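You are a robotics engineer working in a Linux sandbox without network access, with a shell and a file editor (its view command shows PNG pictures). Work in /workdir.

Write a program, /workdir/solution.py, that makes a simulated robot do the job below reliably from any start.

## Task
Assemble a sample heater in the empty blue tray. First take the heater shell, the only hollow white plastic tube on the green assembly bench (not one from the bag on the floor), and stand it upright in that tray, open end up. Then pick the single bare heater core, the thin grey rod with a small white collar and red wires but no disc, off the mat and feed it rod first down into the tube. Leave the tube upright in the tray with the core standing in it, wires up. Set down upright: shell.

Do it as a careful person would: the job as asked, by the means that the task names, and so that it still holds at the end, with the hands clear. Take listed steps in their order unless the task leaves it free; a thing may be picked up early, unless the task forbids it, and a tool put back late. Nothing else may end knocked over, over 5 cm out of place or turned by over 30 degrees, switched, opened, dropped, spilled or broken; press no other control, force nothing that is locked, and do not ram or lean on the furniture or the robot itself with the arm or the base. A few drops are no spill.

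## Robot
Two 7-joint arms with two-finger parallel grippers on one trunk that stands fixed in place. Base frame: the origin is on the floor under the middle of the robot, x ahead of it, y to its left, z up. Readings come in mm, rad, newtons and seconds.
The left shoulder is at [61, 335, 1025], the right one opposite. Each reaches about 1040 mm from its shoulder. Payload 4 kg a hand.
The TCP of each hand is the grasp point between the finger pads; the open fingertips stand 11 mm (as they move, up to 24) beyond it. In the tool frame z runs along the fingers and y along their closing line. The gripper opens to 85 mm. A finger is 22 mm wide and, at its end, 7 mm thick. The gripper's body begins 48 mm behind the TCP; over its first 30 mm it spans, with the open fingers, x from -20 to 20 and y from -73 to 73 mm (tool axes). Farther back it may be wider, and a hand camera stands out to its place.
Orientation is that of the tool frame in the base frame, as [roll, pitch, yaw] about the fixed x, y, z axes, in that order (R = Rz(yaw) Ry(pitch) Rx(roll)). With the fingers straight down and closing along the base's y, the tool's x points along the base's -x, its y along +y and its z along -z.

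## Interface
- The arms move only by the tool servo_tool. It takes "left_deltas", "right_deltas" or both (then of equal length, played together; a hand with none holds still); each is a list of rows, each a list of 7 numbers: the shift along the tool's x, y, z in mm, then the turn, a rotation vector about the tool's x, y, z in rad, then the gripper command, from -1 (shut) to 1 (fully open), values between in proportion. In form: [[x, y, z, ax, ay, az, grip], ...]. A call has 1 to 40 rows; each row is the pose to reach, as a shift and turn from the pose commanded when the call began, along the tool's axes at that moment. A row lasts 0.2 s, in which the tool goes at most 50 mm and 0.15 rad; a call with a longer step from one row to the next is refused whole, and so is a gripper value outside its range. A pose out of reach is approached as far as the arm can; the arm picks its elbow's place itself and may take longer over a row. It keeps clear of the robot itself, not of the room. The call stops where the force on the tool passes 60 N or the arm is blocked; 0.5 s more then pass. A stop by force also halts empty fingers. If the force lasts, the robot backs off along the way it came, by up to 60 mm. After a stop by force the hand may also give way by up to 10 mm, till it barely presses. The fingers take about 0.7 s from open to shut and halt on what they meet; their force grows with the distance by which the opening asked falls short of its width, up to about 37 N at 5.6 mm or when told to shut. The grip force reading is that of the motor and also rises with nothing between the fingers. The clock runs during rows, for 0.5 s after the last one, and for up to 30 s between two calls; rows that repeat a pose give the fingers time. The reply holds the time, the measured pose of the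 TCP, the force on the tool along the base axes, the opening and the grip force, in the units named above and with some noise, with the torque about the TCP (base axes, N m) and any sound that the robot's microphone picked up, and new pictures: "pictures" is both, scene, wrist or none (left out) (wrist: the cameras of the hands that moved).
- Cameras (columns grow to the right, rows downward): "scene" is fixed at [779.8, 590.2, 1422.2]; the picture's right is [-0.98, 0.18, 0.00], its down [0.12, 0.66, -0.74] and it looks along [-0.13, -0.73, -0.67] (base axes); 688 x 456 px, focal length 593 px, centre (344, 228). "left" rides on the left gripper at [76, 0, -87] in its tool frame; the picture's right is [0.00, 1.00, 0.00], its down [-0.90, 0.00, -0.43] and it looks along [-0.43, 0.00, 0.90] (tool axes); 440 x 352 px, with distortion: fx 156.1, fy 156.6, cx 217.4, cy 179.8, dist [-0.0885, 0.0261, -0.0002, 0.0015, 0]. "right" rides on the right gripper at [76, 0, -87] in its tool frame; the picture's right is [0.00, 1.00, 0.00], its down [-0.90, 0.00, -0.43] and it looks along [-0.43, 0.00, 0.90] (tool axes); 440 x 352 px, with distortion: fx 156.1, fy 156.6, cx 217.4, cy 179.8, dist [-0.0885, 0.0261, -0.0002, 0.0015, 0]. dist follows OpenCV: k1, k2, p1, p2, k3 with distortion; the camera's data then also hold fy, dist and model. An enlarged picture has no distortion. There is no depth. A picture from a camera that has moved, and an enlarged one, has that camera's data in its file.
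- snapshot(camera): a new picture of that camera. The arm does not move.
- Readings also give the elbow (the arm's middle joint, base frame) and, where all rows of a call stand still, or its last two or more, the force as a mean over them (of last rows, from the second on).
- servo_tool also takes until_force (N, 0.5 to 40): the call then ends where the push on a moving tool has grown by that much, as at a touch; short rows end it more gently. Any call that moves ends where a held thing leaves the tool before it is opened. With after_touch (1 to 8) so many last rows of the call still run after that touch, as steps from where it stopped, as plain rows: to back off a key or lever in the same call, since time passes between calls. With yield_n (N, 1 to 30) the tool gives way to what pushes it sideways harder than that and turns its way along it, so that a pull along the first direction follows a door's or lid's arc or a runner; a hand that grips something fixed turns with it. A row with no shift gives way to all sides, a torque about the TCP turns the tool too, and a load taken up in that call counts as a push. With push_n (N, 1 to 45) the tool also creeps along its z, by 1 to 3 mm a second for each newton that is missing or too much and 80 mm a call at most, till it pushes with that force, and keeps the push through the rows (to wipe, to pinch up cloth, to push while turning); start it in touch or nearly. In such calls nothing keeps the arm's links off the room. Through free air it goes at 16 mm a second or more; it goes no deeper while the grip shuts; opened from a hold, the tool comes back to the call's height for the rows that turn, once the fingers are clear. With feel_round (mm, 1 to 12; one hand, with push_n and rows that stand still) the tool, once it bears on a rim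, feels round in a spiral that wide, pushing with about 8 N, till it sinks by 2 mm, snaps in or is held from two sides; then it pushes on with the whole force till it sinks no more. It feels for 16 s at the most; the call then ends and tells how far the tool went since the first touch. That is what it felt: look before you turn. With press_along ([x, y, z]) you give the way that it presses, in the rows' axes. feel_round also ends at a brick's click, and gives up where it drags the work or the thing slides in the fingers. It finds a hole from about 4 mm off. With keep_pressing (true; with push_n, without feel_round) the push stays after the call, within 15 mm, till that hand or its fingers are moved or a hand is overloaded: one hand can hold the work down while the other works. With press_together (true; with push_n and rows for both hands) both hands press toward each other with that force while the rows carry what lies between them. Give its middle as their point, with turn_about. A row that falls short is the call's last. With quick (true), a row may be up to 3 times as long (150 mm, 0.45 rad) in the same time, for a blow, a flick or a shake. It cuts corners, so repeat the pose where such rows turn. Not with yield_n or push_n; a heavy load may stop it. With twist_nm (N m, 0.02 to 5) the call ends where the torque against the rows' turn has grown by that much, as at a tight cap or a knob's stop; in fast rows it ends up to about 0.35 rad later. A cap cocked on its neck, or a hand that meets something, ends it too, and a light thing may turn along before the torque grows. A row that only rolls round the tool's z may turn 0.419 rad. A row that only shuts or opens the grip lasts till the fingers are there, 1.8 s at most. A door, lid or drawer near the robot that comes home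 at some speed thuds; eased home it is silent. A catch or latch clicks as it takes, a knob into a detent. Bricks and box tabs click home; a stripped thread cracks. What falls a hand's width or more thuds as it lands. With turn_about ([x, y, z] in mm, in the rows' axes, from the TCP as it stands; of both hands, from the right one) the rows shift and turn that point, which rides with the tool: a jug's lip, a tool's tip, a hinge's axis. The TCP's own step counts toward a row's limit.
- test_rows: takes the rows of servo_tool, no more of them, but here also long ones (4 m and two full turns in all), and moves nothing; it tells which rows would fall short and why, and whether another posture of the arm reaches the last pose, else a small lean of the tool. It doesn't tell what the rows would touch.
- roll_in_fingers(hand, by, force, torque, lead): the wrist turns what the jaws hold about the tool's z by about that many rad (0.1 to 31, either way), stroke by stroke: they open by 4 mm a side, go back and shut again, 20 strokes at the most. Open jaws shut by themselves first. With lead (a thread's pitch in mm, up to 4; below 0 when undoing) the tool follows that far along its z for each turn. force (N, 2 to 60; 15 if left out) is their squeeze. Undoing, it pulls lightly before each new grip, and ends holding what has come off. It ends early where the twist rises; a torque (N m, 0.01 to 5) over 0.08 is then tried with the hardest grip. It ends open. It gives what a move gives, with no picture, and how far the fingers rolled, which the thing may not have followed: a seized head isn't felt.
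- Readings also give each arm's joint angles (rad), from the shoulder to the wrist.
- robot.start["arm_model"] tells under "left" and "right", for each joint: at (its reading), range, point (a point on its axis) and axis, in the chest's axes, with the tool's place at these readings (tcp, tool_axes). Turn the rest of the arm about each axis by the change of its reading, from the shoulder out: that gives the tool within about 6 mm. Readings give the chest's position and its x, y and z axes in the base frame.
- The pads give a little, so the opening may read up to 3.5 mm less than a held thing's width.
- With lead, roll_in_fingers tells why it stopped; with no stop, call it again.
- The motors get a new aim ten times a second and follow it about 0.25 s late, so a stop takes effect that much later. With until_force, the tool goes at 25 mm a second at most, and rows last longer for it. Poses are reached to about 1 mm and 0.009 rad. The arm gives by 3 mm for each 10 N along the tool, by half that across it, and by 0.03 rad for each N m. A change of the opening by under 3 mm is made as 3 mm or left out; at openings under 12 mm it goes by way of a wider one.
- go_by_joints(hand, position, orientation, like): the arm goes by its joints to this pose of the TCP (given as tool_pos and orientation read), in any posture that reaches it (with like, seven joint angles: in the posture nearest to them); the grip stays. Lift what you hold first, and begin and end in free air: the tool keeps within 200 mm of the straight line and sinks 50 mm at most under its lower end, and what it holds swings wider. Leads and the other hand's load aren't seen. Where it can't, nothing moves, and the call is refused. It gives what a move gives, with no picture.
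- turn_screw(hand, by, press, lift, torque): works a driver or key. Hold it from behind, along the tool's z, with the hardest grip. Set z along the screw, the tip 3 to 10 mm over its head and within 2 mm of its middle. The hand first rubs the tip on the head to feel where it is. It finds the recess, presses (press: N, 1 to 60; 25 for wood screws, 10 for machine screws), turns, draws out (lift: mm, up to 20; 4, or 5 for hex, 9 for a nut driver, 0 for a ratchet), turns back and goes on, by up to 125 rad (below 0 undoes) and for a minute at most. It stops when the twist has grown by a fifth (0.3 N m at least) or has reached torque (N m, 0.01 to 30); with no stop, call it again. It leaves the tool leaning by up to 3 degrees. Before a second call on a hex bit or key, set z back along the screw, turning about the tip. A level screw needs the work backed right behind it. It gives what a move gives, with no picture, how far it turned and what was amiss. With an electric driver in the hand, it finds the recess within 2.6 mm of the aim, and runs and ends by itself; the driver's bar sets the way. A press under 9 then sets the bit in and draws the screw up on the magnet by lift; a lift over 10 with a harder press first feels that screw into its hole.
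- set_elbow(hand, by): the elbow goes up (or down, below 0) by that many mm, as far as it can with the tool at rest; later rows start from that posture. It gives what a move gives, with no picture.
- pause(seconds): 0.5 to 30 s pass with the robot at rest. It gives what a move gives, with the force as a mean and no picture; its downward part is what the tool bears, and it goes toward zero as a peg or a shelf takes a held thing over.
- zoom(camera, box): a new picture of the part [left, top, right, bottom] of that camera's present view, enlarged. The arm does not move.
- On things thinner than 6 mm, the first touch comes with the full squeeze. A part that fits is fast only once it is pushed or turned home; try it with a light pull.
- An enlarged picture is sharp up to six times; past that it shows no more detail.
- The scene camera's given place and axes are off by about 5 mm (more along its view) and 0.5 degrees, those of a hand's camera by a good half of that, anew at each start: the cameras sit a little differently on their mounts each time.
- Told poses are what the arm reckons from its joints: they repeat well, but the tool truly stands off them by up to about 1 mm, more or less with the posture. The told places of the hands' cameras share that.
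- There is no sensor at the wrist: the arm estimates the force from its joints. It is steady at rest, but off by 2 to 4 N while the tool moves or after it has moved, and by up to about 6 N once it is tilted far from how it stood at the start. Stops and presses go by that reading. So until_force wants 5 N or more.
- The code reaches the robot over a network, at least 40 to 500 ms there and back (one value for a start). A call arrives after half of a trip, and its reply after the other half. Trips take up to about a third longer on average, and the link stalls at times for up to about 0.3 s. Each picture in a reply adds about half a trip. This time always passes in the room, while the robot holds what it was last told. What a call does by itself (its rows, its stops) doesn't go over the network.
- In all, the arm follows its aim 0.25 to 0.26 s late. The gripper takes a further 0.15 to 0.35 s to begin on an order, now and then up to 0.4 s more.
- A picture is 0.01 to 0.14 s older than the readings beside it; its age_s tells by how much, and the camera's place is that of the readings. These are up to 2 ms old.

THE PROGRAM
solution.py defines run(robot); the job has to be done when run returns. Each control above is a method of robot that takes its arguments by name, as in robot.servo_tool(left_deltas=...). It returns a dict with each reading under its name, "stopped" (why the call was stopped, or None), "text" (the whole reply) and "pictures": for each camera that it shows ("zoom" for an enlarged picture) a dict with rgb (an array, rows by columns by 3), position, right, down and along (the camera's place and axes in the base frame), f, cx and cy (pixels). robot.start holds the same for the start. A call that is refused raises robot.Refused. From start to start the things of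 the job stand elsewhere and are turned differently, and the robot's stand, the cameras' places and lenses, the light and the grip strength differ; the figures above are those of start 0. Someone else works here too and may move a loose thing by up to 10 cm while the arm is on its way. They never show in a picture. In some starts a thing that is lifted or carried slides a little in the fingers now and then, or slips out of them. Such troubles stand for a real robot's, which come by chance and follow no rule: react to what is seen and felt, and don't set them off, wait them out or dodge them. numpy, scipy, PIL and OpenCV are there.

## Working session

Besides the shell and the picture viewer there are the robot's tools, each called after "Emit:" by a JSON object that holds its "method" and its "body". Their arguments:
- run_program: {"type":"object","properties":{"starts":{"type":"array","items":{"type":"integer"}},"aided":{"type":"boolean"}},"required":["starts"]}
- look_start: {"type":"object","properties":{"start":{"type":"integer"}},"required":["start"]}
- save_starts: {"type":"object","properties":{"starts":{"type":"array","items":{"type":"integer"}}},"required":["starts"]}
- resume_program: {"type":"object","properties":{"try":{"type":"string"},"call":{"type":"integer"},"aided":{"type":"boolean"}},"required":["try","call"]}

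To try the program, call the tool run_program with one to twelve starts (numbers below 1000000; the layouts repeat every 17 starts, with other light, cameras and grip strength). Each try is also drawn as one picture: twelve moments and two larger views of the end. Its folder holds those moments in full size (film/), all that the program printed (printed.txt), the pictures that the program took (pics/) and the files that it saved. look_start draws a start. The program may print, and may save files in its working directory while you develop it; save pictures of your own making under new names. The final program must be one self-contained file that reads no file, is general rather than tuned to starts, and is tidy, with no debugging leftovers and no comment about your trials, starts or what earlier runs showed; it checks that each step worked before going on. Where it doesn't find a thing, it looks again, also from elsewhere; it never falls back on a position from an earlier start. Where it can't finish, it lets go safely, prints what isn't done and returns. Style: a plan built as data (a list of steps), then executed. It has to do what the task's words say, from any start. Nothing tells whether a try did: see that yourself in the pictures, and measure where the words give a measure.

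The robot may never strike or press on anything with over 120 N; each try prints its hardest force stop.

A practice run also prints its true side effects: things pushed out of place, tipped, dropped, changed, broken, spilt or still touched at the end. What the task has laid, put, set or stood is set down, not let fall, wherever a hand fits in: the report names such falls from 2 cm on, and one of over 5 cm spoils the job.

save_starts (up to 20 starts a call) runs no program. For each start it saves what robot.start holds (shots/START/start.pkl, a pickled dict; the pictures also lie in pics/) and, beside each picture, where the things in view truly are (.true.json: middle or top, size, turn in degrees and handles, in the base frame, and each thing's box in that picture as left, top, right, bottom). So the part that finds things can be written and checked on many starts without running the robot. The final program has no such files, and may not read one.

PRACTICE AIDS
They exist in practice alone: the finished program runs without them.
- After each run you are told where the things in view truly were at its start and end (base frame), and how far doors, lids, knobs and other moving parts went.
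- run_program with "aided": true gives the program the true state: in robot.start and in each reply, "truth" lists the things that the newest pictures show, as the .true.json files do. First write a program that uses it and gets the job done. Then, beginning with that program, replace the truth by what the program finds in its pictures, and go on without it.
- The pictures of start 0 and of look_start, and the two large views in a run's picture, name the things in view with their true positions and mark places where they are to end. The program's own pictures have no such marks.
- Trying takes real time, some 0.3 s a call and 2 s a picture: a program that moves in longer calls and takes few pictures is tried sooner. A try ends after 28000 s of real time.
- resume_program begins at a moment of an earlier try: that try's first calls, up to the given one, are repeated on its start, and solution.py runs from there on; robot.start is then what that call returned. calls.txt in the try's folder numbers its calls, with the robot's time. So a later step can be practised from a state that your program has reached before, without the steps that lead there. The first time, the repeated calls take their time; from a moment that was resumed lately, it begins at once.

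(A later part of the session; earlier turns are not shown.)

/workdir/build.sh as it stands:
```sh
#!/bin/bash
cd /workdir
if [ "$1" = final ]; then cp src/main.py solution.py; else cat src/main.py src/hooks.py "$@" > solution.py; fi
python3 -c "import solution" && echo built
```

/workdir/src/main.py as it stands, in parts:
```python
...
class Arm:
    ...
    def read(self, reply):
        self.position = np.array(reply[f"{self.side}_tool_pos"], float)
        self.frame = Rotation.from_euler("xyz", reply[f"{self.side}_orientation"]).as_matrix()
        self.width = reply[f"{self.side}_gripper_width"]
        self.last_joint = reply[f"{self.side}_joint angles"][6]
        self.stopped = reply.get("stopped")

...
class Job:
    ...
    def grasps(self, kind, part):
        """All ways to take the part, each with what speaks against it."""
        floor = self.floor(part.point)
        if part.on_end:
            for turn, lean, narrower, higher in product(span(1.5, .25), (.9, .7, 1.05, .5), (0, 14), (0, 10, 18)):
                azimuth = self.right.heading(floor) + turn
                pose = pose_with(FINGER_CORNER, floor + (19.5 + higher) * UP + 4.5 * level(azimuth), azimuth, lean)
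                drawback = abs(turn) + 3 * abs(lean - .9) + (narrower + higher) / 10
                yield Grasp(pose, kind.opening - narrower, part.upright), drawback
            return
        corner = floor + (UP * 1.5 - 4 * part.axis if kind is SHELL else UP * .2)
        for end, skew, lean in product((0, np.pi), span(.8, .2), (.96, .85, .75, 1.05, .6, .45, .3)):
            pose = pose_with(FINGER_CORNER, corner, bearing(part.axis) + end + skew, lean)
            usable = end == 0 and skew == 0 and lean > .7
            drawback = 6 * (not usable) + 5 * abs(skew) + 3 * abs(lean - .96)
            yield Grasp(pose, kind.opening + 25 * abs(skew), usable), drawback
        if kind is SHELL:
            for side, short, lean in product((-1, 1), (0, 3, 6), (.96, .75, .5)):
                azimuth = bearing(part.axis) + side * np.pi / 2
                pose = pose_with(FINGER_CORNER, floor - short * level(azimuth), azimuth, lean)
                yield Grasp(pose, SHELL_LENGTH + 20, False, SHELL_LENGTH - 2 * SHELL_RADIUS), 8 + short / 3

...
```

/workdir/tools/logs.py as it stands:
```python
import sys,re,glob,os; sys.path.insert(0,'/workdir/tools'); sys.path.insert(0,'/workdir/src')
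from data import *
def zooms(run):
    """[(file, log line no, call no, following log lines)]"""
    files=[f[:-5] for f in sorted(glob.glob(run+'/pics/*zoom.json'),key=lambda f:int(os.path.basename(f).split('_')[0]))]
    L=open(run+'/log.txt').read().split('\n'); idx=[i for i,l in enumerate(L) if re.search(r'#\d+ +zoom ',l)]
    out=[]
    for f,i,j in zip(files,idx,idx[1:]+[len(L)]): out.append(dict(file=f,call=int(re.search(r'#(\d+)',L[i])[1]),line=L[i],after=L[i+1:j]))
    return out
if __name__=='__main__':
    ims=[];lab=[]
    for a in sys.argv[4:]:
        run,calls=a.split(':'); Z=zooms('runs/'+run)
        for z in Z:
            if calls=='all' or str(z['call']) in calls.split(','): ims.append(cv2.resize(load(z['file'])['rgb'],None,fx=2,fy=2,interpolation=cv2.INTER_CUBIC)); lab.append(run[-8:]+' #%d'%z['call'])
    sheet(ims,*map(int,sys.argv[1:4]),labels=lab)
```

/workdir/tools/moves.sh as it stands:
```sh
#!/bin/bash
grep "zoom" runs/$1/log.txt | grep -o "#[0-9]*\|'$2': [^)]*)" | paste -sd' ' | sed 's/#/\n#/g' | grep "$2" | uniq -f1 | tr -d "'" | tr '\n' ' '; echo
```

Emit:
{"method": "run_program", "body": {"starts": [15,32,2,5,13,1], "aided": true}}

```text
start 15: the program ran to its end; ended at 128 s after 82 calls; force stops 0; side effects: none; picture: runs/021_start15/film.png
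truly, at the start (base frame, mm): plastic shell middle [909.0, -126.0, 775.0], turned -146.0 degrees; spare tray middle [670.0, 87.0, 768.0], turned -89.0 degrees; wired heater core middle [670.0, -138.0, 753.0], turned 0.0 degrees; first shell bore top [909.0, -126.0, 752.0], turned -146.0 degrees
truly, at the end (base frame, mm): plastic shell middle [666.0, 83.0, 778.0], turned -156.0 degrees; spare tray middle [670.0, 87.0, 768.0], turned -89.0 degrees; wired heater core middle [662.0, 81.0, 792.0], turned 42.0 degrees; first shell bore top [666.0, 83.0, 755.0], turned -156.0 degrees; finished heater unit middle [897.0, -334.0, 757.0], turned 0.0 degrees; sleeve tub lid middle [950.0, -1.0, 798.0], turned -90.0 degrees; sleeve tub middle [950.0, -1.0, 775.0], turned -90.0 degrees
truly, parts that move: bottom right small parts cabinet drawer slides from 0 (shut) to 125 (open) mm: 0 at the start, 0 to 0 on the way, 0 at the end; bottom third small parts cabinet drawer slides from 0 (shut) to 125 (open) mm: 0 at the start, 0 to 0 on the way, 0 at the end; bottom second small parts cabinet drawer slides from 0 (shut) to 125 (open) mm: 0 at the start, 0 to 0 on the way, 0 at the end; bottom left small parts cabinet drawer slides from 0 (shut) to 125 (open) mm: 0 at the start, 0 to 0 on the way, 0 at the end
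staged: ['shell_drop=0.62']
Could not stand the shell upright in the tray: the shell slipped out of the fingers.
Done: the shell stands in the tray with the core in it.

start 32: the program ran to its end; ended at 124 s after 82 calls; force stops 0; side effects: none; picture: runs/021_start32/film.png
truly, at the start (base frame, mm): plastic shell middle [909.0, -126.0, 775.0], turned -146.0 degrees; spare tray middle [670.0, 87.0, 768.0], turned -89.0 degrees; wired heater core middle [670.0, -138.0, 753.0], turned 0.0 degrees; first shell bore top [909.0, -126.0, 752.0], turned -146.0 degrees; crumpled empty polythene bag middle [688.0, -577.0, 768.0]
truly, at the end (base frame, mm): plastic shell middle [669.0, 86.0, 778.0], turned -152.0 degrees; spare tray middle [670.0, 87.0, 768.0], turned -89.0 degrees; wired heater core middle [671.0, 81.0, 792.0], turned 119.0 degrees; first shell bore top [669.0, 86.0, 755.0], turned -152.0 degrees; finished heater unit middle [897.0, -334.0, 757.0], turned 0.0 degrees; sleeve tub lid middle [950.0, -1.0, 798.0], turned -90.0 degrees; sleeve tub middle [950.0, -1.0, 775.0], turned -90.0 degrees
truly, parts that move: middle right small parts cabinet drawer slides from 0 (shut) to 125 (open) mm: 0 at the start, 0 to 0 on the way, 0 at the end; bottom third small parts cabinet drawer slides from 0 (shut) to 125 (open) mm: 0 at the start, 0 to 0 on the way, 0 at the end; top right small parts cabinet drawer slides from 0 (shut) to 125 (open) mm: 0 at the start, 0 to 0 on the way, 0 at the end; top third small parts cabinet drawer slides from 0 (shut) to 125 (open) mm: 0 at the start, 0 to 0 on the way, 0 at the end; top second small parts cabinet drawer slides from 0 (shut) to 125 (open) mm: 0 at the start, 0 to 0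 on the way, 0 at the end; middle left small parts cabinet drawer slides from 0 (shut) to 125 (open) mm: 0 at the start, 0 to 0 on the way, 0 at the end; bottom left small parts cabinet drawer slides from 0 (shut) to 125 (open) mm: 0 at the start, 0 to 0 on the way, 0 at the end
staged: ['shell_drop=0.66']
Could not stand the shell upright in the tray: the shell slipped out of the fingers.
Done: the shell stands in the tray with the core in it.

start 2: the program ran to its end; ended at 160 s after 84 calls; force stops 0; side effects: none; picture: runs/021_start2/film.png
truly, at the start (base frame, mm): plastic shell middle [788.0, -67.0, 775.0], turned -92.0 degrees; spare tray middle [683.0, 96.0, 768.0], turned 88.0 degrees; wired heater core middle [670.0, -138.0, 753.0], turned 0.0 degrees; first shell bore top [788.0, -67.0, 752.0], turned -92.0 degrees
truly, at the end (base frame, mm): plastic shell middle [682.0, 93.0, 778.0], turned -65.0 degrees; spare tray middle [683.0, 96.0, 768.0], turned 88.0 degrees; wired heater core middle [678.0, 90.0, 792.0], turned 122.0 degrees; first shell bore top [682.0, 93.0, 755.0], turned -65.0 degrees; finished heater unit middle [897.0, -334.0, 757.0], turned 0.0 degrees; sleeve tub lid middle [950.0, -1.0, 798.0], turned -90.0 degrees; sleeve tub middle [950.0, -1.0, 775.0], turned -90.0 degrees
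truly, parts that move: bottom third small parts cabinet drawer slides from 0 (shut) to 125 (open) mm: 0 at the start, 0 to 0 on the way, 0 at the end; middle second small parts cabinet drawer slides from 0 (shut) to 125 (open) mm: 0 at the start, 0 to 0 on the way, 0 at the end; top second small parts cabinet drawer slides from 0 (shut) to 125 (open) mm: 0 at the start, 0 to 0 on the way, 0 at the end
staged: ['shell_drop=0.7,0.4']
Could not stand the shell upright in the tray: the shell slipped out of the fingers.
Done: the shell stands in the tray with the core in it.

start 5: the program ran to its end; ended at 133 s after 84 calls; force stops 0; side effects: none; picture: runs/021_start5/film.png
truly, at the start (base frame, mm): plastic shell middle [831.0, -63.0, 775.0], turned 30.0 degrees; spare tray middle [717.0, 113.0, 768.0], turned -81.0 degrees; wired heater core middle [720.0, -138.0, 753.0], turned 0.0 degrees; first shell bore top [831.0, -63.0, 752.0], turned 30.0 degrees
truly, at the end (base frame, mm): plastic shell middle [717.0, 108.0, 778.0], turned -59.0 degrees; spare tray middle [717.0, 113.0, 768.0], turned -81.0 degrees; wired heater core middle [713.0, 106.0, 792.0], turned 120.0 degrees; first shell bore top [717.0, 108.0, 755.0], turned -59.0 degrees
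truly, parts that move: bottom third small parts cabinet drawer slides from 0 (shut) to 125 (open) mm: 0 at the start, 0 to 0 on the way, 0 at the end; bottom right small parts cabinet drawer slides from 0 (shut) to 125 (open) mm: 0 at the start, 0 to 0 on the way, 0 at the end
staged: ['shell_drop=0.6,-0.4']
Could not stand the shell upright in the tray: the shell slipped out of the fingers.
Done: the shell stands in the tray with the core in it.

start 13: the program ran to its end; ended at 163 s after 98 calls; force stops 0; side effects: none; picture: runs/021_start13/film.png
truly, at the start (base frame, mm): plastic shell middle [891.0, -100.0, 775.0], turned 157.0 degrees; spare tray middle [728.0, 176.0, 768.0], turned 75.0 degrees; wired heater core middle [720.0, -88.0, 753.0], turned 0.0 degrees; first shell bore top [891.0, -100.0, 752.0], turned 157.0 degrees; crumpled empty polythene bag middle [739.0, -527.0, 768.0]
truly, at the end (base frame, mm): plastic shell middle [727.0, 182.0, 778.0], turned 180.0 degrees; spare tray middle [728.0, 176.0, 768.0], turned 75.0 degrees; wired heater core middle [731.0, 180.0, 792.0], turned 63.0 degrees; first shell bore top [727.0, 182.0, 755.0], turned 180.0 degrees; crumpled empty polythene bag middle [739.0, -527.0, 768.0]; finished heater unit middle [947.0, -284.0, 757.0], turned 0.0 degrees
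truly, parts that move: bottom right small parts cabinet drawer slides from 0 (shut) to 125 (open) mm: 0 at the start, 0 to 0 on the way, 0 at the end
staged: ['core_drop=0.6']
Could not feed the core into the shell: the core slipped out of the fingers.
Done: the shell stands in the tray with the core in it.

start 1: the program ran to its end; ended at 265 s after 145 calls; force stops 0; side effects: none; picture: runs/021_start1/film.png
truly, at the start (base frame, mm): plastic shell middle [883.0, 35.0, 775.0], turned -52.0 degrees; spare tray middle [715.0, 179.0, 768.0], turned -91.0 degrees; wired heater core middle [720.0, -88.0, 753.0], turned 0.0 degrees; first shell bore top [883.0, 35.0, 752.0], turned -52.0 degrees
truly, at the end (base frame, mm): plastic shell middle [711.0, 176.0, 778.0], turned -168.0 degrees; spare tray middle [714.0, 178.0, 768.0], turned -90.0 degrees; wired heater core middle [707.0, 174.0, 792.0], turned 121.0 degrees; first shell bore top [711.0, 176.0, 755.0], turned -168.0 degrees; crumpled empty polythene bag middle [739.0, -527.0, 768.0]; finished heater unit middle [947.0, -284.0, 757.0], turned 0.0 degrees
truly, parts that move: middle left small parts cabinet drawer slides from 0 (shut) to 125 (open) mm: 0 at the start, 0 to 0 on the way, 0 at the end; bottom left small parts cabinet drawer slides from 0 (shut) to 125 (open) mm: 0 at the start, 0 to 0 on the way, 0 at the end
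staged: ['shell_drop=0.3,0.4']
Could not stand the shell upright in the tray: the shell slipped out of the fingers.
Could not pick the shell up: the hand fell short of the shell.
Could not pick the shell up: the hand fell short of the shell.
Done: the shell stands in the tray with the core in it.
```

```bash
cd /workdir && for r in 15 32 2 5 1; do echo "== $r"; tools/moves.sh 021_start$r shell | cut -c1-420; echo; grep -E "choose_grasp|> put_aside" runs/021_start$r/log.txt | grep -v " core" | cut -c1-135 | awk 'NR>2' | head -14; done
```

```text
== 15
#4 shell: ([909.0, -126.0, 775.0], -146.0, 0)  #27 shell: ([760.0, 13.0, 778.0], -136.0, 0)  #41 shell: ([667.0, 84.0, 823.0], -156.0, 1)  #48 shell: ([666.0, 83.0, 778.0], -156.0, 0)  #82 shell: ([666.0, 83.0, 778.0], -156.0, 0) 

  47.6 #32     choose_grasp ( shell P([758.6  11.2 778. ] [-0. -0. -1.])) -> (pose([751.7   7.8 814.2] 26 52) 50 True 0.00) cpu 0.3
  55.5 #34     choose_grasp ( shell P([759.9  12.5 778. ] [-0. -0. -1.])) -> (pose([755.5   6.1 806.2] 55 52) 50 True 0.00) cpu 0.4
== 32
#4 shell: ([909.0, -126.0, 775.0], -146.0, 0)  #27 shell: ([749.0, 15.0, 778.0], -117.0, 0)  #41 shell: ([670.0, 86.0, 823.0], -152.0, 0)  #42 shell: ([670.0, 85.0, 823.0], -152.0, 0)  #48 shell: ([669.0, 86.0, 778.0], -152.0, 0)  #82 shell: ([669.0, 86.0, 778.0], -152.0, 0) 

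  46.7 #32     choose_grasp ( shell P([749.7  15.6 778. ] [-0. -0. -1.])) -> (pose([748.7  13.  798.2] 70 40) 50 True 0.00) cpu 0.2
  54.8 #34     choose_grasp ( shell P([748.4  15.9 778. ] [-0. -0. -1.])) -> (pose([747.5  13.3 798.2] 70 40) 50 True 0.00) cpu 0.2
== 2
#4 shell: ([788.0, -67.0, 775.0], -92.0, 0)  #27 shell: ([732.0, 51.0, 778.0], -70.0, 0)  #43 shell: ([683.0, 93.0, 823.0], -65.0, 0)  #50 shell: ([682.0, 93.0, 778.0], -65.0, 0)  #84 shell: ([682.0, 93.0, 778.0], -65.0, 0) 

  55.0 #33     choose_grasp ( shell P([733.2  51.4 778. ] [-0. -0. -1.])) -> (pose([726.5  47.6 796.2] 30 52) 50 True 0.00) cpu 0.3
  68.8 #36     choose_grasp ( shell P([732.6  51.2 778. ] [-0. -0. -1.])) -> (pose([726.   47.4 796.2] 30 52) 50 True 0.00) cpu 0.3
== 5
#4 shell: ([831.0, -63.0, 775.0], 30.0, 0)  #28 shell: ([733.0, 47.0, 778.0], -6.0, 0)  #46 shell: ([718.0, 108.0, 822.0], -59.0, 0)  #53 shell: ([717.0, 108.0, 778.0], -59.0, 0)  #84 shell: ([717.0, 108.0, 778.0], -59.0, 0) 

  48.7 #34     choose_grasp ( shell P([733.1  43.7 778. ] [-0. -0. -1.])) -> (pose([732.7  36.  796.2] 87 52) 50 True 0.00) cpu 0.4
  59.7 #37     choose_grasp ( shell P([732.8  46.  778. ] [-0. -0. -1.])) -> (pose([732.4  38.3 796.2] 87 52) 50 True 0.00) cpu 0.4
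== 1
#4 shell: ([883.0, 35.0, 775.0], -52.0, 0)  #28 shell: ([917.0, 74.0, 760.0], -127.0, 90)  #100 shell: ([660.0, -271.0, 760.0], -6.0, 90)  #107 shell: ([711.0, 176.0, 821.0], -168.0, 1)  #108 shell: ([710.0, 176.0, 821.0], -168.0, 1)  #114 shell: ([711.0, 176.0, 778.0], -168.0, 0)  #145 shell: ([711.0, 176.0, 778.0], -168.0, 0) 

  54.1 #34     choose_grasp ( shell P([921.6  72.7 760.2] [-0.78  0.62  0.  ])) -> (pose([909.4  57.4 772.9] 51 55) 70.00 False 29.50) 
  67.9 #37     choose_grasp ( shell P([919.6  73.7 760.2] [-0.77  0.64  0.  ])) -> (pose([909.2  69.7 774.4] 366 55) 70.00 False 0.00) 
  88.2 #54     choose_grasp ( shell P([921.7  72.9 760.2] [-0.78  0.62  0.  ])) -> (pose([909.5  57.6 772.9] 51 55) 70.00 False 29.50) 
 100.0 #57     choose_grasp ( shell P([919.8  73.8 760.3] [-0.78  0.63  0.  ])) -> (pose([909.3  61.  772.9] 51 55) 70.00 False 29.50) 
 119.4 #74     choose_grasp ( shell P([921.2  72.5 760.2] [ 0.78 -0.63 -0.  ])) -> (pose([910.7  59.6 772.9] 51 55) 70.00 False 29.50) 
 132.0 #77     choose_grasp ( shell P([919.1  73.5 760.3] [-0.77  0.64  0.  ])) -> (pose([910.4  63.  772.9] 50 55) 70.00 False 29.50) 
 133.8 #79     choose_grasp ( shell P([917.3  74.4 760.3] [ 0.81 -0.59 -0.  ])) -> (pose([903.2  74.8 775.8] 10 49) 70.00 False 0.00) c
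 139.4 #83     choose_grasp ( shell P([918.9  72.5 760.2] [-0.79  0.62  0.  ])) -> (pose([908.6  68.2 774.4] 368 55) 70.00 False 0.00) 
 141.2 #85     choose_grasp ( shell P([919.5  72.5 760.2] [-0.79  0.61  0.  ])) -> (pose([909.2  68.1 774.4] 368 55) 70.00 False 0.00) 
 149.9 #90 > put_aside ()
 168.2 #96     choose_grasp ( shell P([ 660.  -270.   760.2] [0.12 0.99 0.  ])) -> (pose([ 657.9 -287.5  774.4] 83 55) 50.00 True 0.00)
 178.5 #100     choose_grasp ( shell P([ 660.  -269.   760.2] [0.12 0.99 0.  ])) -> (pose([ 658.  -286.5  774.4] 83 55) 50.00 True 0.00
```

```bash
cd /workdir && grep -nE "stopped|touch|grown|force|push" runs/021_start1/log.txt | cut -c1-260 | head; grep -nE "> let_go" runs/021_start1/log.txt
```

```text
235: 162.2 #93   servo right 18 [661.5, -259.1, 775.3] F [-0.2, 0.5, -0.1] w 21.2 q [ 0.61  1.49  0.65  0.52  0.18  1.7  -2.08] stopped in row 16 (right hand): the force on the tool changed by as much as was asked; the commanded pose now lies on the row's line
266: 200.8 #110   servo right 17 [699.3, 169.6, 794.2] F [2.7, 1.5, 0.8] w 21.2 q [ 1.01  1.18  0.76  1.08  2.1  -0.57  0.42] stopped in row 16 (right hand): the force on the tool changed by as much as was asked; the commanded pose now lies on the row's line, 
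55:  45.9 #22 > let_go ()
106:  76.8 #42 > let_go ()
157: 107.7 #62 > let_go ()
```

```bash
cd /workdir && sed -n '96,106p;148,157p' runs/021_start1/log.txt | grep servo | cut -c1-330
```

```text
  71.5 #38   servo right 8 [909.0, 69.1, 798.8] F [3.5, 2.6, 1.3] w 69.9 q [ 0.61  1.39  0.22  0.59  0.64  0.39 -1.06]  
  74.3 #40   servo right 7 [909.7, 70.1, 780.4] F [2.3, 0.3, 6.9] w 69.9 q [ 0.61  1.43  0.23  0.55  0.63  0.39 -1.06]  
  75.6 #41   servo right 2 [909.7, 70.8, 780.3] F [3.2, 0.1, 10.6] w 69.9 q [ 0.61  1.43  0.23  0.56  0.64  0.37 -1.07]  
  76.8 #42   servo right 2 [909.9, 70.1, 779.8] F [3.5, 0.8, 14.4] w 69.9 q [ 0.61  1.43  0.23  0.56  0.64  0.38 -1.07]  
 102.4 #58   servo right 4 [909.8, 60.2, 797.1] F [2.5, 1.4, 1.7] w 69.9 q [ 0.11  1.62 -1.34  0.42  0.83  0.58  0.68]  
 105.2 #60   servo right 7 [909.6, 62.0, 778.9] F [3.3, 1.5, 6.6] w 69.9 q [ 0.13  1.66 -1.38  0.37  0.8   0.59  0.76]  
 106.5 #61   servo right 2 [909.8, 61.4, 779.4] F [3.1, 1.6, 11.3] w 70.5 q [ 0.12  1.65 -1.36  0.4   0.81  0.56  0.73]  
 107.7 #62   servo right 2 [910.2, 57.7, 777.3] F [0.9, -1.2, 16.3] w 70.8 q [ 0.12  1.66 -1.37  0.38  0.8   0.59  0.76]  
```

```bash
cd /workdir && grep -n "fit_box ((view) " runs/021_start1/log.txt | cut -c1-160; python3 tools/logs.py 3 440 352 021_start1:37,39,59
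```

```text
10:  17.7 #5     fit_box ((view) box(None 0) [820. -90. 750.] 300.00) -> (box([1006.   47.  803.] 1) 1.00) cpu 0.9
67:  54.1 #29     fit_box ((view) box(None 0) [820. -90. 750.] 300.00) -> (box([1010.   47.  803.] 1) 1.00) cpu 0.8
118:  88.2 #49     fit_box ((view) box(None 0) [820. -90. 750.] 300.00) -> (box([1009.   47.  803.] 1) 1.00) cpu 0.5
169: 119.4 #69     fit_box ((view) box(None 0) [820. -90. 750.] 300.00) -> (box([1013.   47.  803.] 0) 1.00) cpu 0.8
```

View /tmp/m.png

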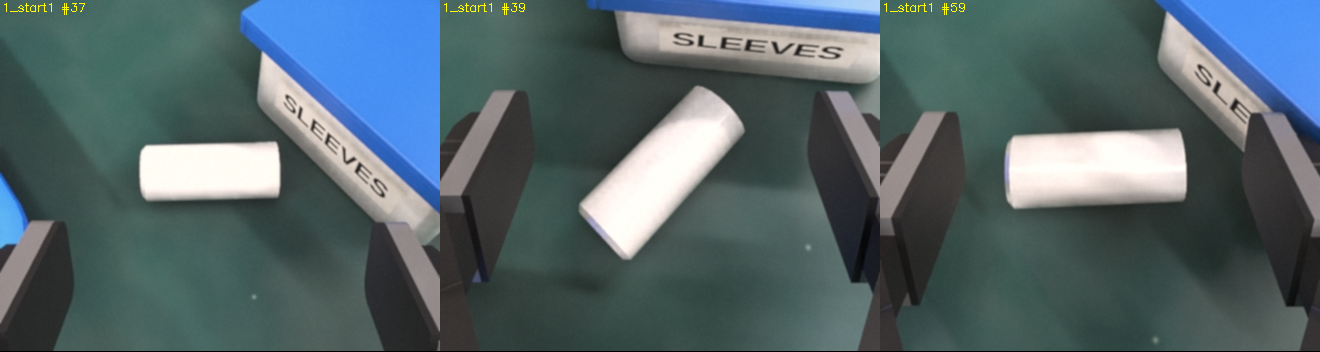

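```bash
cd /workdir && cat > src/resume.py <<'E'


_run3 = run
def run(robot):
    start = dict(robot.start)
    start['pictures'] = {s: robot.snapshot(camera=s)['pictures'][s] for s in ('left', 'right')}
    robot.start = start
    _run3(robot)
E
./build.sh src/resume.py; sed -n 18,28p runs/018_start15/calls.txt | cut -c1-120
```

```text
built
18 38.1 s servo_tool
19 39.3 s servo_tool
20 40.8 s servo_tool
21 42.5 s servo_tool
22 44.2 s servo_tool
23 45.0 s go_by_joints
24 46.3 s servo_tool
25 48.7 s go_by_joints
26 50.2 s servo_tool
27 50.4 s zoom
28 50.9 s zoom
```

Emit:
{"method": "resume_program", "body": {"try": "018_start15", "call": 26, "aided": true}}

```text
start 15: the program ran to its end; ended at 210 s after 102 calls; force stops 0; side effects: none; picture: runs/022_start15/film.png
truly, at the start (base frame, mm): plastic shell middle [909.0, -126.0, 775.0], turned -146.0 degrees; spare tray middle [670.0, 87.0, 768.0], turned -89.0 degrees; wired heater core middle [670.0, -138.0, 753.0], turned 0.0 degrees; first shell bore top [909.0, -126.0, 752.0], turned -146.0 degrees
truly, at the end (base frame, mm): plastic shell middle [667.0, 84.0, 778.0], turned -157.0 degrees; spare tray middle [670.0, 87.0, 768.0], turned -89.0 degrees; wired heater core middle [662.0, 84.0, 792.0], turned 95.0 degrees; first shell bore top [667.0, 84.0, 755.0], turned -157.0 degrees; finished heater unit middle [897.0, -334.0, 757.0], turned 0.0 degrees; sleeve tub lid middle [950.0, -1.0, 798.0], turned -90.0 degrees; sleeve tub middle [950.0, -1.0, 775.0], turned -90.0 degrees
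truly, parts that move: bottom right small parts cabinet drawer slides from 0 (shut) to 125 (open) mm: 0 at the start, 0 to 0 on the way, 0 at the end; bottom third small parts cabinet drawer slides from 0 (shut) to 125 (open) mm: 0 at the start, 0 to 0 on the way, 0 at the end; bottom second small parts cabinet drawer slides from 0 (shut) to 125 (open) mm: 0 at the start, 0 to 0 on the way, 0 at the end; bottom left small parts cabinet drawer slides from 0 (shut) to 125 (open) mm: 0 at the start, 0 to 0 on the way, 0 at the end; middle second small parts cabinet drawer slides from 0 (shut) to 125 (open) mm: 0 at the start, 0 to 0 on the way, 0 at the end; middle left small parts cabinet drawer slides from 0 (shut) to 125 (open) mm: 0 at the start, 0 to 0 on the way, 0 at the end; middle third small parts cabinet drawer slides from 0 (shut) to 125 (open) mm: 0 at the start, 0 to 0 on the way, 0 at the end; middle right small parts cabinet drawer slides from 0 (shut) to 125 (open) mm: 0 at the start, 0 to 0 on the way, 0 at the end
Done: the shell stands in the tray with the core in it.
```

```bash
cd /workdir; tools/moves.sh 022_start15 shell | cut -c1-520; echo; tools/moves.sh 022_start15 " tray" | cut -c1-300; echo; grep -E "choose_grasp|> put_aside" runs/022_start15/log.txt | cut -c1-135; diff src/main_v18.py src/main.py | grep -c '^[<>]'
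```

```text
#4 shell: ([774.0, 52.0, 764.0], 160.0, 90)  #32 shell: ([781.0, -131.0, 760.0], 143.0, 90)  #52 shell: ([640.0, -150.0, 760.0], -149.0, 90)  #59 shell: ([667.0, 84.0, 819.0], -157.0, 1)  #66 shell: ([667.0, 84.0, 778.0], -157.0, 0)  #100 shell: ([667.0, 84.0, 778.0], -157.0, 0) 

#4  tray: ([670.0, 87.0, 768.0], -89.0, 0)  #100  tray: ([670.0, 87.0, 768.0], -89.0, 0) 

  53.4 #10     choose_grasp ( shell P([771.4  49.9 763.2] [-0.35 -0.94 -0.  ])) -> (pose([753.1  56.8 775.9] -21 55) 70.00 False 29.50)
  64.0 #13     choose_grasp ( shell P([771.2  51.9 763.3] [0.5  0.87 0.  ])) -> (pose([760.9  46.4 779.8] 14 43) 70.00 False 0.00) cpu 
  69.3 #17     choose_grasp ( shell P([773.1  51.9 763.3] [0.33 0.94 0.  ])) -> (pose([754.6  58.3 775.9] -19 55) 70.00 False 29.50) cp
  77.5 #22 > put_aside ()
  90.2 #28     choose_grasp ( shell P([ 780.  -130.   760.3] [ 0.58  0.81 -0.  ])) -> (pose([ 769.7 -144.3  774.4] 54 55) 50.00 True 0.
  96.6 #32     choose_grasp ( shell P([ 782.1 -130.1  760.2] [-0.6 -0.8 -0. ])) -> (pose([ 776.4 -137.8  774.4] 53 55) 50.00 False 0.00
  98.1 #34     choose_grasp ( shell P([ 782.2 -130.1  760.2] [-0.6 -0.8 -0. ])) -> (pose([ 776.4 -137.8  774.4] 53 55) 50.00 False 0.00
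 105.5 #39 > put_aside ()
 121.0 #47     choose_grasp ( shell P([ 640.  -150.   760.2] [ 0.51 -0.86  0.  ])) -> (pose([ 631.  -134.9  774.4] -59 55) 50.00 True 0
 132.8 #52     choose_grasp ( shell P([ 638.  -149.   760.3] [ 0.52 -0.85 -0.  ])) -> (pose([ 628.8 -134.   774.4] -59 55) 50.00 True 0
 161.4 #73     choose_grasp ( core P([ 667.7 -146.8  753. ] [0.01 1.   0.  ])) -> (pose([ 667.5 -160.4  773.1] 89 55) 26.00 True 0.00) 
 171.1 #76     choose_grasp ( core P([ 670.5 -145.8  753. ] [0.01 1.   0.  ])) -> (pose([ 670.3 -159.4  773.1] 89 55) 26.00 True 0.00) 
44
```

```bash
cd /workdir && python3 - <<'E'
s=open('src/main.py').read()
a='"""All ways to take the part, each with what speaks against it."""'
assert s.count(a)==1
s=s.replace(a,'"""All ways to take the part, a lying shell also by its ends, each with what speaks against it."""')
open('src/main.py','w').write(s)
E
./build.sh final; awk 'length>120{print FNR": "length}' solution.py; grep -nE "open\(|_log|truth|import " solution.py; grep -n "#" solution.py | grep -v -- "-----" | cut -c1-130; python3 -m pyflakes solution.py 2>&1 | head; md5sum solution.py src/main.py
```

```text
built
6:from dataclasses import dataclass
7:from itertools import product
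8:from typing import Callable, NamedTuple, Optional
10:import cv2
11:import numpy as np
12:from scipy.spatial.transform import Rotation
553:    fit: Callable         # (view, floor, half) -> [(part, score)], best first
554:    sure: float           # the score that a close look must pass
555:    opening: float        # of the jaws on their way to it
556:    squeeze: float        # the opening asked for, to hold it
557:    widths: tuple         # between which the jaws halt on a good grip
558:    least_width: float    # under which the jaws are empty
559:    carry_height: float   # of its point over the floor
572:    usable: bool          # whether the hand can bring the part upright from it
573:    wider: float = 0.     # than the part's thickness, where the jaws take it by its ends
578:    part: Part            # in the tool frame
579:    origin: np.ndarray    # the place on the floor that it was taken from
581:    height: float         # of the part's point over the floor, and
582:    lean: float           # of the fingers, for putting it aside
python3.13: No module named pyflakes
715a42d1201c4d77eb909878e7a9dc9d  solution.py
715a42d1201c4d77eb909878e7a9dc9d  src/main.py
```

Emit:
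{"method": "run_program", "body": {"starts": [216,217,218,219,220,221,222,223,224,225,226,227]}}

```text
start 216: the program ran to its end; ended at 92 s after 57 calls; force stops 0; side effects: none; picture: runs/023_start216/film.png
truly, at the start (base frame, mm): plastic shell middle [836.0, -77.0, 775.0], turned 175.0 degrees; spare tray middle [760.0, 130.0, 768.0], turned -90.0 degrees; wired heater core middle [720.0, -138.0, 753.0], turned 0.0 degrees; first shell bore top [836.0, -77.0, 752.0], turned 175.0 degrees
truly, at the end (base frame, mm): plastic shell middle [757.0, 127.0, 778.0], turned -170.0 degrees; spare tray middle [760.0, 130.0, 768.0], turned -90.0 degrees; wired heater core middle [752.0, 124.0, 792.0], turned 117.0 degrees; first shell bore top [757.0, 127.0, 755.0], turned -170.0 degrees
truly, parts that move: bottom right small parts cabinet drawer slides from 0 (shut) to 125 (open) mm: 0 at the start, 0 to 0 on the way, 0 at the end
Done: the shell stands in the tray with the core in it.

start 217: the program ran to its end; ended at 95 s after 57 calls; force stops 0; side effects: none; picture: runs/023_start217/film.png
truly, at the start (base frame, mm): plastic shell middle [891.0, -100.0, 775.0], turned 157.0 degrees; spare tray middle [728.0, 176.0, 768.0], turned 75.0 degrees; wired heater core middle [720.0, -88.0, 753.0], turned 0.0 degrees; first shell bore top [891.0, -100.0, 752.0], turned 157.0 degrees
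truly, at the end (base frame, mm): plastic shell middle [725.0, 178.0, 778.0], turned 180.0 degrees; spare tray middle [728.0, 176.0, 768.0], turned 75.0 degrees; wired heater core middle [720.0, 176.0, 792.0], turned 117.0 degrees; first shell bore top [725.0, 178.0, 755.0], turned 180.0 degrees; crumpled empty polythene bag middle [739.0, -527.0, 768.0]; finished heater unit middle [947.0, -283.0, 757.0], turned 0.0 degrees
Done: the shell stands in the tray with the core in it.

start 218: the program ran to its end; ended at 104 s after 60 calls; force stops 0; side effects: none; picture: runs/023_start218/film.png
truly, at the start (base frame, mm): plastic shell middle [882.0, -134.0, 775.0], turned 12.0 degrees; spare tray middle [712.0, 68.0, 768.0], turned -173.0 degrees; wired heater core middle [670.0, -138.0, 753.0], turned 0.0 degrees; first shell bore top [882.0, -134.0, 752.0], turned 12.0 degrees
truly, at the end (base frame, mm): plastic shell middle [710.0, 69.0, 778.0], turned 31.0 degrees; spare tray middle [712.0, 68.0, 768.0], turned -173.0 degrees; wired heater core middle [710.0, 63.0, 792.0], turned 84.0 degrees; first shell bore top [710.0, 69.0, 755.0], turned 31.0 degrees; finished heater unit middle [897.0, -334.0, 757.0], turned 0.0 degrees; sleeve tub lid middle [950.0, -1.0, 798.0], turned -90.0 degrees; sleeve tub middle [950.0, -1.0, 775.0], turned -90.0 degrees
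truly, parts that move: bottom right small parts cabinet drawer slides from 0 (shut) to 125 (open) mm: 0 at the start, 0 to 0 on the way, 0 at the end; bottom third small parts cabinet drawer slides from 0 (shut) to 125 (open) mm: 0 at the start, 0 to 0 on the way, 0 at the end; bottom second small parts cabinet drawer slides from 0 (shut) to 125 (open) mm: 0 at the start, 0 to 0 on the way, 0 at the end; bottom left small parts cabinet drawer slides from 0 (shut) to 125 (open) mm: 0 at the start, 0 to 0 on the way, 0 at the end; middle left small parts cabinet drawer slides from 0 (shut) to 125 (open) mm: 0 at the start, 0 to 0 on the way, 0 at the end; top left small parts cabinet drawer slides from 0 (shut) to 125 (open) mm: 0 at the start, 0 to 0 on the way, 0 at the end
Done: the shell stands in the tray with the core in it.

start 219: the program ran to its end; ended at 92 s after 60 calls; force stops 0; side effects: none; picture: runs/023_start219/film.png
truly, at the start (base frame, mm): plastic shell middle [909.0, -126.0, 775.0], turned -146.0 degrees; spare tray middle [670.0, 87.0, 768.0], turned -89.0 degrees; wired heater core middle [670.0, -138.0, 753.0], turned 0.0 degrees; first shell bore top [909.0, -126.0, 752.0], turned -146.0 degrees; crumpled empty polythene bag middle [689.0, -577.0, 768.0]; finished heater unit middle [897.0, -333.0, 757.0], turned 0.0 degrees
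truly, at the end (base frame, mm): plastic shell middle [670.0, 84.0, 778.0], turned -124.0 degrees; spare tray middle [670.0, 87.0, 768.0], turned -89.0 degrees; wired heater core middle [666.0, 81.0, 792.0], turned 128.0 degrees; first shell bore top [670.0, 84.0, 755.0], turned -124.0 degrees; finished heater unit middle [897.0, -333.0, 757.0], turned 0.0 degrees; sleeve tub lid middle [950.0, -1.0, 798.0], turned -89.0 degrees; sleeve tub middle [950.0, -1.0, 775.0], turned -89.0 degrees
truly, parts that move: middle right small parts cabinet drawer slides from 0 (shut) to 125 (open) mm: 0 at the start, 0 to 0 on the way, 0 at the end; middle second small parts cabinet drawer slides from 0 (shut) to 125 (open) mm: 0 at the start, 0 to 0 on the way, 0 at the end; top second small parts cabinet drawer slides from 0 (shut) to 125 (open) mm: 0 at the start, 0 to 0 on the way, 0 at the end; middle left small parts cabinet drawer slides from 0 (shut) to 125 (open) mm: 0 at the start, 0 to 0 on the way, 0 at the end; bottom left small parts cabinet drawer slides from 0 (shut) to 125 (open) mm: 0 at the start, 0 to 0 on the way, 0 at the end
Done: the shell stands in the tray with the core in it.

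start 220: the program ran to its end; ended at 111 s after 58 calls; force stops 0; side effects: none; picture: runs/023_start220/film.png
truly, at the start (base frame, mm): plastic shell middle [775.0, -101.0, 775.0], turned -63.0 degrees; spare tray middle [710.0, 130.0, 768.0], turned -90.0 degrees; wired heater core middle [670.0, -138.0, 753.0], turned 0.0 degrees; first shell bore top [775.0, -101.0, 752.0], turned -63.0 degrees; crumpled empty polythene bag middle [688.0, -577.0, 768.0]
truly, at the end (base frame, mm): plastic shell middle [709.0, 125.0, 778.0], turned -45.0 degrees; spare tray middle [710.0, 130.0, 768.0], turned -90.0 degrees; wired heater core middle [708.0, 120.0, 792.0], turned 82.0 degrees; first shell bore top [709.0, 125.0, 755.0], turned -45.0 degrees; finished heater unit middle [897.0, -334.0, 757.0], turned 0.0 degrees; sleeve tub lid middle [950.0, -1.0, 798.0], turned -90.0 degrees; sleeve tub middle [950.0, -1.0, 775.0], turned -90.0 degrees
truly, parts that move: bottom right small parts cabinet drawer slides from 0 (shut) to 125 (open) mm: 0 at the start, 0 to 0 on the way, 0 at the end; bottom third small parts cabinet drawer slides from 0 (shut) to 125 (open) mm: 0 at the start, 0 to 0 on the way, 0 at the end; middle second small parts cabinet drawer slides from 0 (shut) to 125 (open) mm: 0 at the start, 0 to 0 on the way, 0 at the end
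Done: the shell stands in the tray with the core in it.

start 221: the program ran to its end; ended at 106 s after 59 calls; force stops 0; side effects: none; picture: runs/023_start221/film.png
truly, at the start (base frame, mm): plastic shell middle [934.0, -101.0, 775.0], turned 174.0 degrees; spare tray middle [760.0, 130.0, 768.0], turned -90.0 degrees; wired heater core middle [720.0, -138.0, 753.0], turned 0.0 degrees; first shell bore top [934.0, -101.0, 752.0], turned 174.0 degrees
truly, at the end (base frame, mm): plastic shell middle [760.0, 125.0, 778.0], turned -168.0 degrees; spare tray middle [760.0, 130.0, 768.0], turned -90.0 degrees; wired heater core middle [756.0, 123.0, 792.0], turned 120.0 degrees; first shell bore top [760.0, 125.0, 755.0], turned -168.0 degrees
truly, parts that move: bottom right small parts cabinet drawer slides from 0 (shut) to 125 (open) mm: 0 at the start, 0 to 0 on the way, 0 at the end; bottom third small parts cabinet drawer slides from 0 (shut) to 125 (open) mm: 0 at the start, 0 to 0 on the way, 0 at the end; top right small parts cabinet drawer slides from 0 (shut) to 125 (open) mm: 0 at the start, 0 to 0 on the way, 0 at the end; top third small parts cabinet drawer slides from 0 (shut) to 125 (open) mm: 0 at the start, 0 to 0 on the way, 0 at the end; bottom second small parts cabinet drawer slides from 0 (shut) to 125 (open) mm: 0 at the start, 0 to 0 on the way, 0 at the end
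Done: the shell stands in the tray with the core in it.

start 222: the program ran to its end; ended at 119 s after 59 calls; force stops 0; side effects: none; picture: runs/023_start222/film.png
truly, at the start (base frame, mm): plastic shell middle [883.0, 35.0, 775.0], turned -52.0 degrees; spare tray middle [715.0, 179.0, 768.0], turned -91.0 degrees; wired heater core middle [720.0, -88.0, 753.0], turned 0.0 degrees; first shell bore top [883.0, 35.0, 752.0], turned -52.0 degrees
truly, at the end (base frame, mm): plastic shell middle [713.0, 173.0, 778.0], turned -25.0 degrees; spare tray middle [715.0, 179.0, 768.0], turned -91.0 degrees; wired heater core middle [717.0, 173.0, 792.0], turned 88.0 degrees; first shell bore top [713.0, 173.0, 755.0], turned -25.0 degrees; crumpled empty polythene bag middle [739.0, -527.0, 768.0]; finished heater unit middle [947.0, -283.0, 757.0], turned 0.0 degrees
truly, parts that move: middle right small parts cabinet drawer slides from 0 (shut) to 125 (open) mm: 0 at the start, 0 to 0 on the way, 0 at the end; bottom right small parts cabinet drawer slides from 0 (shut) to 125 (open) mm: 0 at the start, 0 to 0 on the way, 0 at the end; middle left small parts cabinet drawer slides from 0 (shut) to 125 (open) mm: 0 at the start, 0 to 0 on the way, 0 at the end; bottom left small parts cabinet drawer slides from 0 (shut) to 125 (open) mm: 0 at the start, 0 to 0 on the way, 0 at the end
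Done: the shell stands in the tray with the core in it.

start 223: the program ran to its end; ended at 103 s after 60 calls; force stops 0; side effects: none; picture: runs/023_start223/film.png
truly, at the start (base frame, mm): plastic shell middle [788.0, -67.0, 775.0], turned -92.0 degrees; spare tray middle [683.0, 96.0, 768.0], turned 88.0 degrees; wired heater core middle [670.0, -138.0, 753.0], turned 0.0 degrees; first shell bore top [788.0, -67.0, 752.0], turned -92.0 degrees
truly, at the end (base frame, mm): plastic shell middle [679.0, 91.0, 778.0], turned -78.0 degrees; spare tray middle [683.0, 96.0, 768.0], turned 88.0 degrees; wired heater core middle [674.0, 90.0, 792.0], turned 102.0 degrees; first shell bore top [679.0, 91.0, 755.0], turned -78.0 degrees; finished heater unit middle [897.0, -334.0, 757.0], turned 0.0 degrees; sleeve tub lid middle [950.0, -1.0, 798.0], turned -90.0 degrees; sleeve tub middle [950.0, -1.0, 775.0], turned -90.0 degrees
truly, parts that move: bottom third small parts cabinet drawer slides from 0 (shut) to 125 (open) mm: 0 at the start, 0 to 0 on the way, 0 at the end; bottom right small parts cabinet drawer slides from 0 (shut) to 125 (open) mm: 0 at the start, 0 to 0 on the way, 0 at the end; bottom second small parts cabinet drawer slides from 0 (shut) to 125 (open) mm: 0 at the start, 0 to 0 on the way, 0 at the end
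Done: the shell stands in the tray with the core in it.

start 224: the program ran to its end; ended at 100 s after 57 calls; force stops 0; side effects: none; picture: runs/023_start224/film.png
truly, at the start (base frame, mm): plastic shell middle [925.0, -128.0, 775.0], turned 159.0 degrees; spare tray middle [716.0, 95.0, 768.0], turned -12.0 degrees; wired heater core middle [720.0, -138.0, 753.0], turned 0.0 degrees; first shell bore top [925.0, -128.0, 752.0], turned 159.0 degrees
truly, at the end (base frame, mm): plastic shell middle [714.0, 91.0, 778.0], turned 178.0 degrees; spare tray middle [716.0, 95.0, 768.0], turned -12.0 degrees; wired heater core middle [709.0, 89.0, 792.0], turned 106.0 degrees; first shell bore top [714.0, 91.0, 755.0], turned 178.0 degrees
truly, parts that move: bottom right small parts cabinet drawer slides from 0 (shut) to 125 (open) mm: 0 at the start, 0 to 0 on the way, 0 at the end; middle second small parts cabinet drawer slides from 0 (shut) to 125 (open) mm: 0 at the start, 0 to 0 on the way, 0 at the end; bottom left small parts cabinet drawer slides from 0 (shut) to 125 (open) mm: 0 at the start, 0 to 0 on the way, 0 at the end; middle left small parts cabinet drawer slides from 0 (shut) to 125 (open) mm: 0 at the start, 0 to 0 on the way, 0 at the end; top left small parts cabinet drawer slides from 0 (shut) to 125 (open) mm: 0 at the start, 0 to 0 on the way, 0 at the end
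Done: the shell stands in the tray with the core in it.

start 225: the program ran to its end; ended at 101 s after 67 calls; force stops 0; side effects: none; picture: runs/023_start225/film.png
truly, at the start (base frame, mm): plastic shell middle [915.0, -214.0, 775.0], turned 90.0 degrees; spare tray middle [685.0, 82.0, 768.0], turned 170.0 degrees; wired heater core middle [670.0, -188.0, 753.0], turned 0.0 degrees; first shell bore top [915.0, -214.0, 752.0], turned 90.0 degrees
truly, at the end (base frame, mm): plastic shell middle [685.0, 79.0, 778.0], turned 112.0 degrees; spare tray middle [685.0, 82.0, 768.0], turned 170.0 degrees; wired heater core middle [682.0, 75.0, 792.0], turned 60.0 degrees; first shell bore top [685.0, 79.0, 755.0], turned 112.0 degrees; sleeve tub lid middle [950.0, -51.0, 798.0], turned -90.0 degrees; sleeve tub middle [950.0, -51.0, 775.0], turned -90.0 degrees; finished heater unit middle [897.0, -384.0, 757.0], turned 0.0 degrees
truly, parts that move: middle right small parts cabinet drawer slides from 0 (shut) to 125 (open) mm: 0 at the start, 0 to 0 on the way, 0 at the end; bottom right small parts cabinet drawer slides from 0 (shut) to 125 (open) mm: 0 at the start, 0 to 0 on the way, 0 at the end; middle third small parts cabinet drawer slides from 0 (shut) to 125 (open) mm: 0 at the start, 0 to 0 on the way, 0 at the end; top right small parts cabinet drawer slides from 0 (shut) to 125 (open) mm: 0 at the start, 0 to 0 on the way, 0 at the end; bottom third small parts cabinet drawer slides from 0 (shut) to 125 (open) mm: 0 at the start, 0 to 0 on the way, 0 at the end
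Done: the shell stands in the tray with the core in it.

start 226: the program ran to its end; ended at 93 s after 57 calls; force stops 0; side effects: none; picture: runs/023_start226/film.png
truly, at the start (base frame, mm): plastic shell middle [831.0, -63.0, 775.0], turned 30.0 degrees; spare tray middle [717.0, 113.0, 768.0], turned -81.0 degrees; wired heater core middle [720.0, -138.0, 753.0], turned 0.0 degrees; first shell bore top [831.0, -63.0, 752.0], turned 30.0 degrees
truly, at the end (base frame, mm): plastic shell middle [715.0, 110.0, 778.0], turned 45.0 degrees; spare tray middle [717.0, 113.0, 768.0], turned -81.0 degrees; wired heater core middle [711.0, 110.0, 792.0], turned 170.0 degrees; first shell bore top [715.0, 110.0, 755.0], turned 45.0 degrees
truly, parts that move: bottom right small parts cabinet drawer slides from 0 (shut) to 125 (open) mm: 0 at the start, 0 to 0 on the way, 0 at the end; middle right small parts cabinet drawer slides from 0 (shut) to 125 (open) mm: 0 at the start, 0 to 0 on the way, 0 at the end
Done: the shell stands in the tray with the core in it.

start 227: the program ran to its end; ended at 101 s after 57 calls; force stops 0; side effects: none; picture: runs/023_start227/film.png
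truly, at the start (base frame, mm): plastic shell middle [864.0, -84.0, 775.0], turned 156.0 degrees; spare tray middle [732.0, 168.0, 768.0], turned -100.0 degrees; wired heater core middle [720.0, -88.0, 753.0], turned 0.0 degrees; first shell bore top [864.0, -84.0, 752.0], turned 156.0 degrees
truly, at the end (base frame, mm): plastic shell middle [728.0, 167.0, 778.0], turned 177.0 degrees; spare tray middle [732.0, 168.0, 768.0], turned -100.0 degrees; wired heater core middle [725.0, 164.0, 792.0], turned 57.0 degrees; first shell bore top [728.0, 167.0, 755.0], turned 177.0 degrees; crumpled empty polythene bag middle [739.0, -527.0, 768.0]; finished heater unit middle [947.0, -284.0, 757.0], turned 0.0 degrees
truly, parts that move: middle right small parts cabinet drawer slides from 0 (shut) to 125 (open) mm: 0 at the start, 0 to 0 on the way, 0 at the end; bottom third small parts cabinet drawer slides from 0 (shut) to 125 (open) mm: 0 at the start, 0 to 0 on the way, 0 at the end; top right small parts cabinet drawer slides from 0 (shut) to 125 (open) mm: 0 at the start, 0 to 0 on the way, 0 at the end
Done: the shell stands in the tray with the core in it.
```

View /workdir/runs/023_start225/film.png

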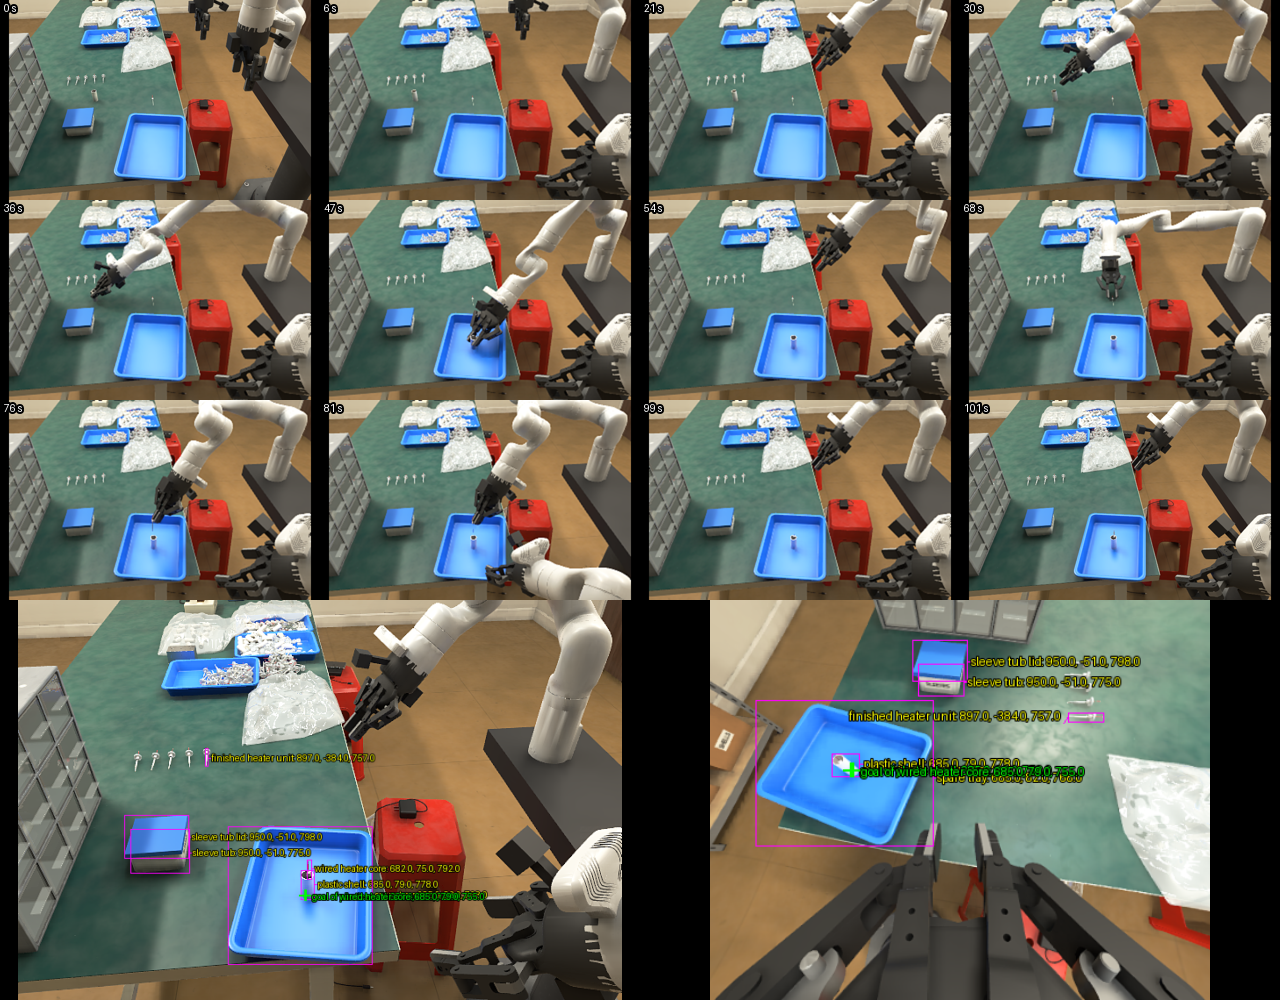

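```bash
cd /workdir && md5sum solution.py && ls runs/023_start216/pics | tail -8 && python3 - <<'E'
import glob, numpy as np
from PIL import Image, ImageDraw
ims=[]
for s in range(216,228):
    f=sorted(glob.glob(f'/workdir/runs/023_start{s}/pics/*zoom*.png'))[-1]
    im=Image.open(f).convert('RGB').resize((300,240)); ImageDraw.Draw(im).text((3,3),str(s),fill='yellow'); ims.append(np.array(im))
Image.fromarray(np.vstack([np.hstack(ims[i:i+4]) for i in range(0,12,4)])).save('/tmp/ends.png')
E
```

```text
715a42d1201c4d77eb909878e7a9dc9d  solution.py
067_zoom.json
067_zoom.png
068_zoom.json
068_zoom.png
069_zoom.json
069_zoom.png
070_zoom.json
070_zoom.png
```

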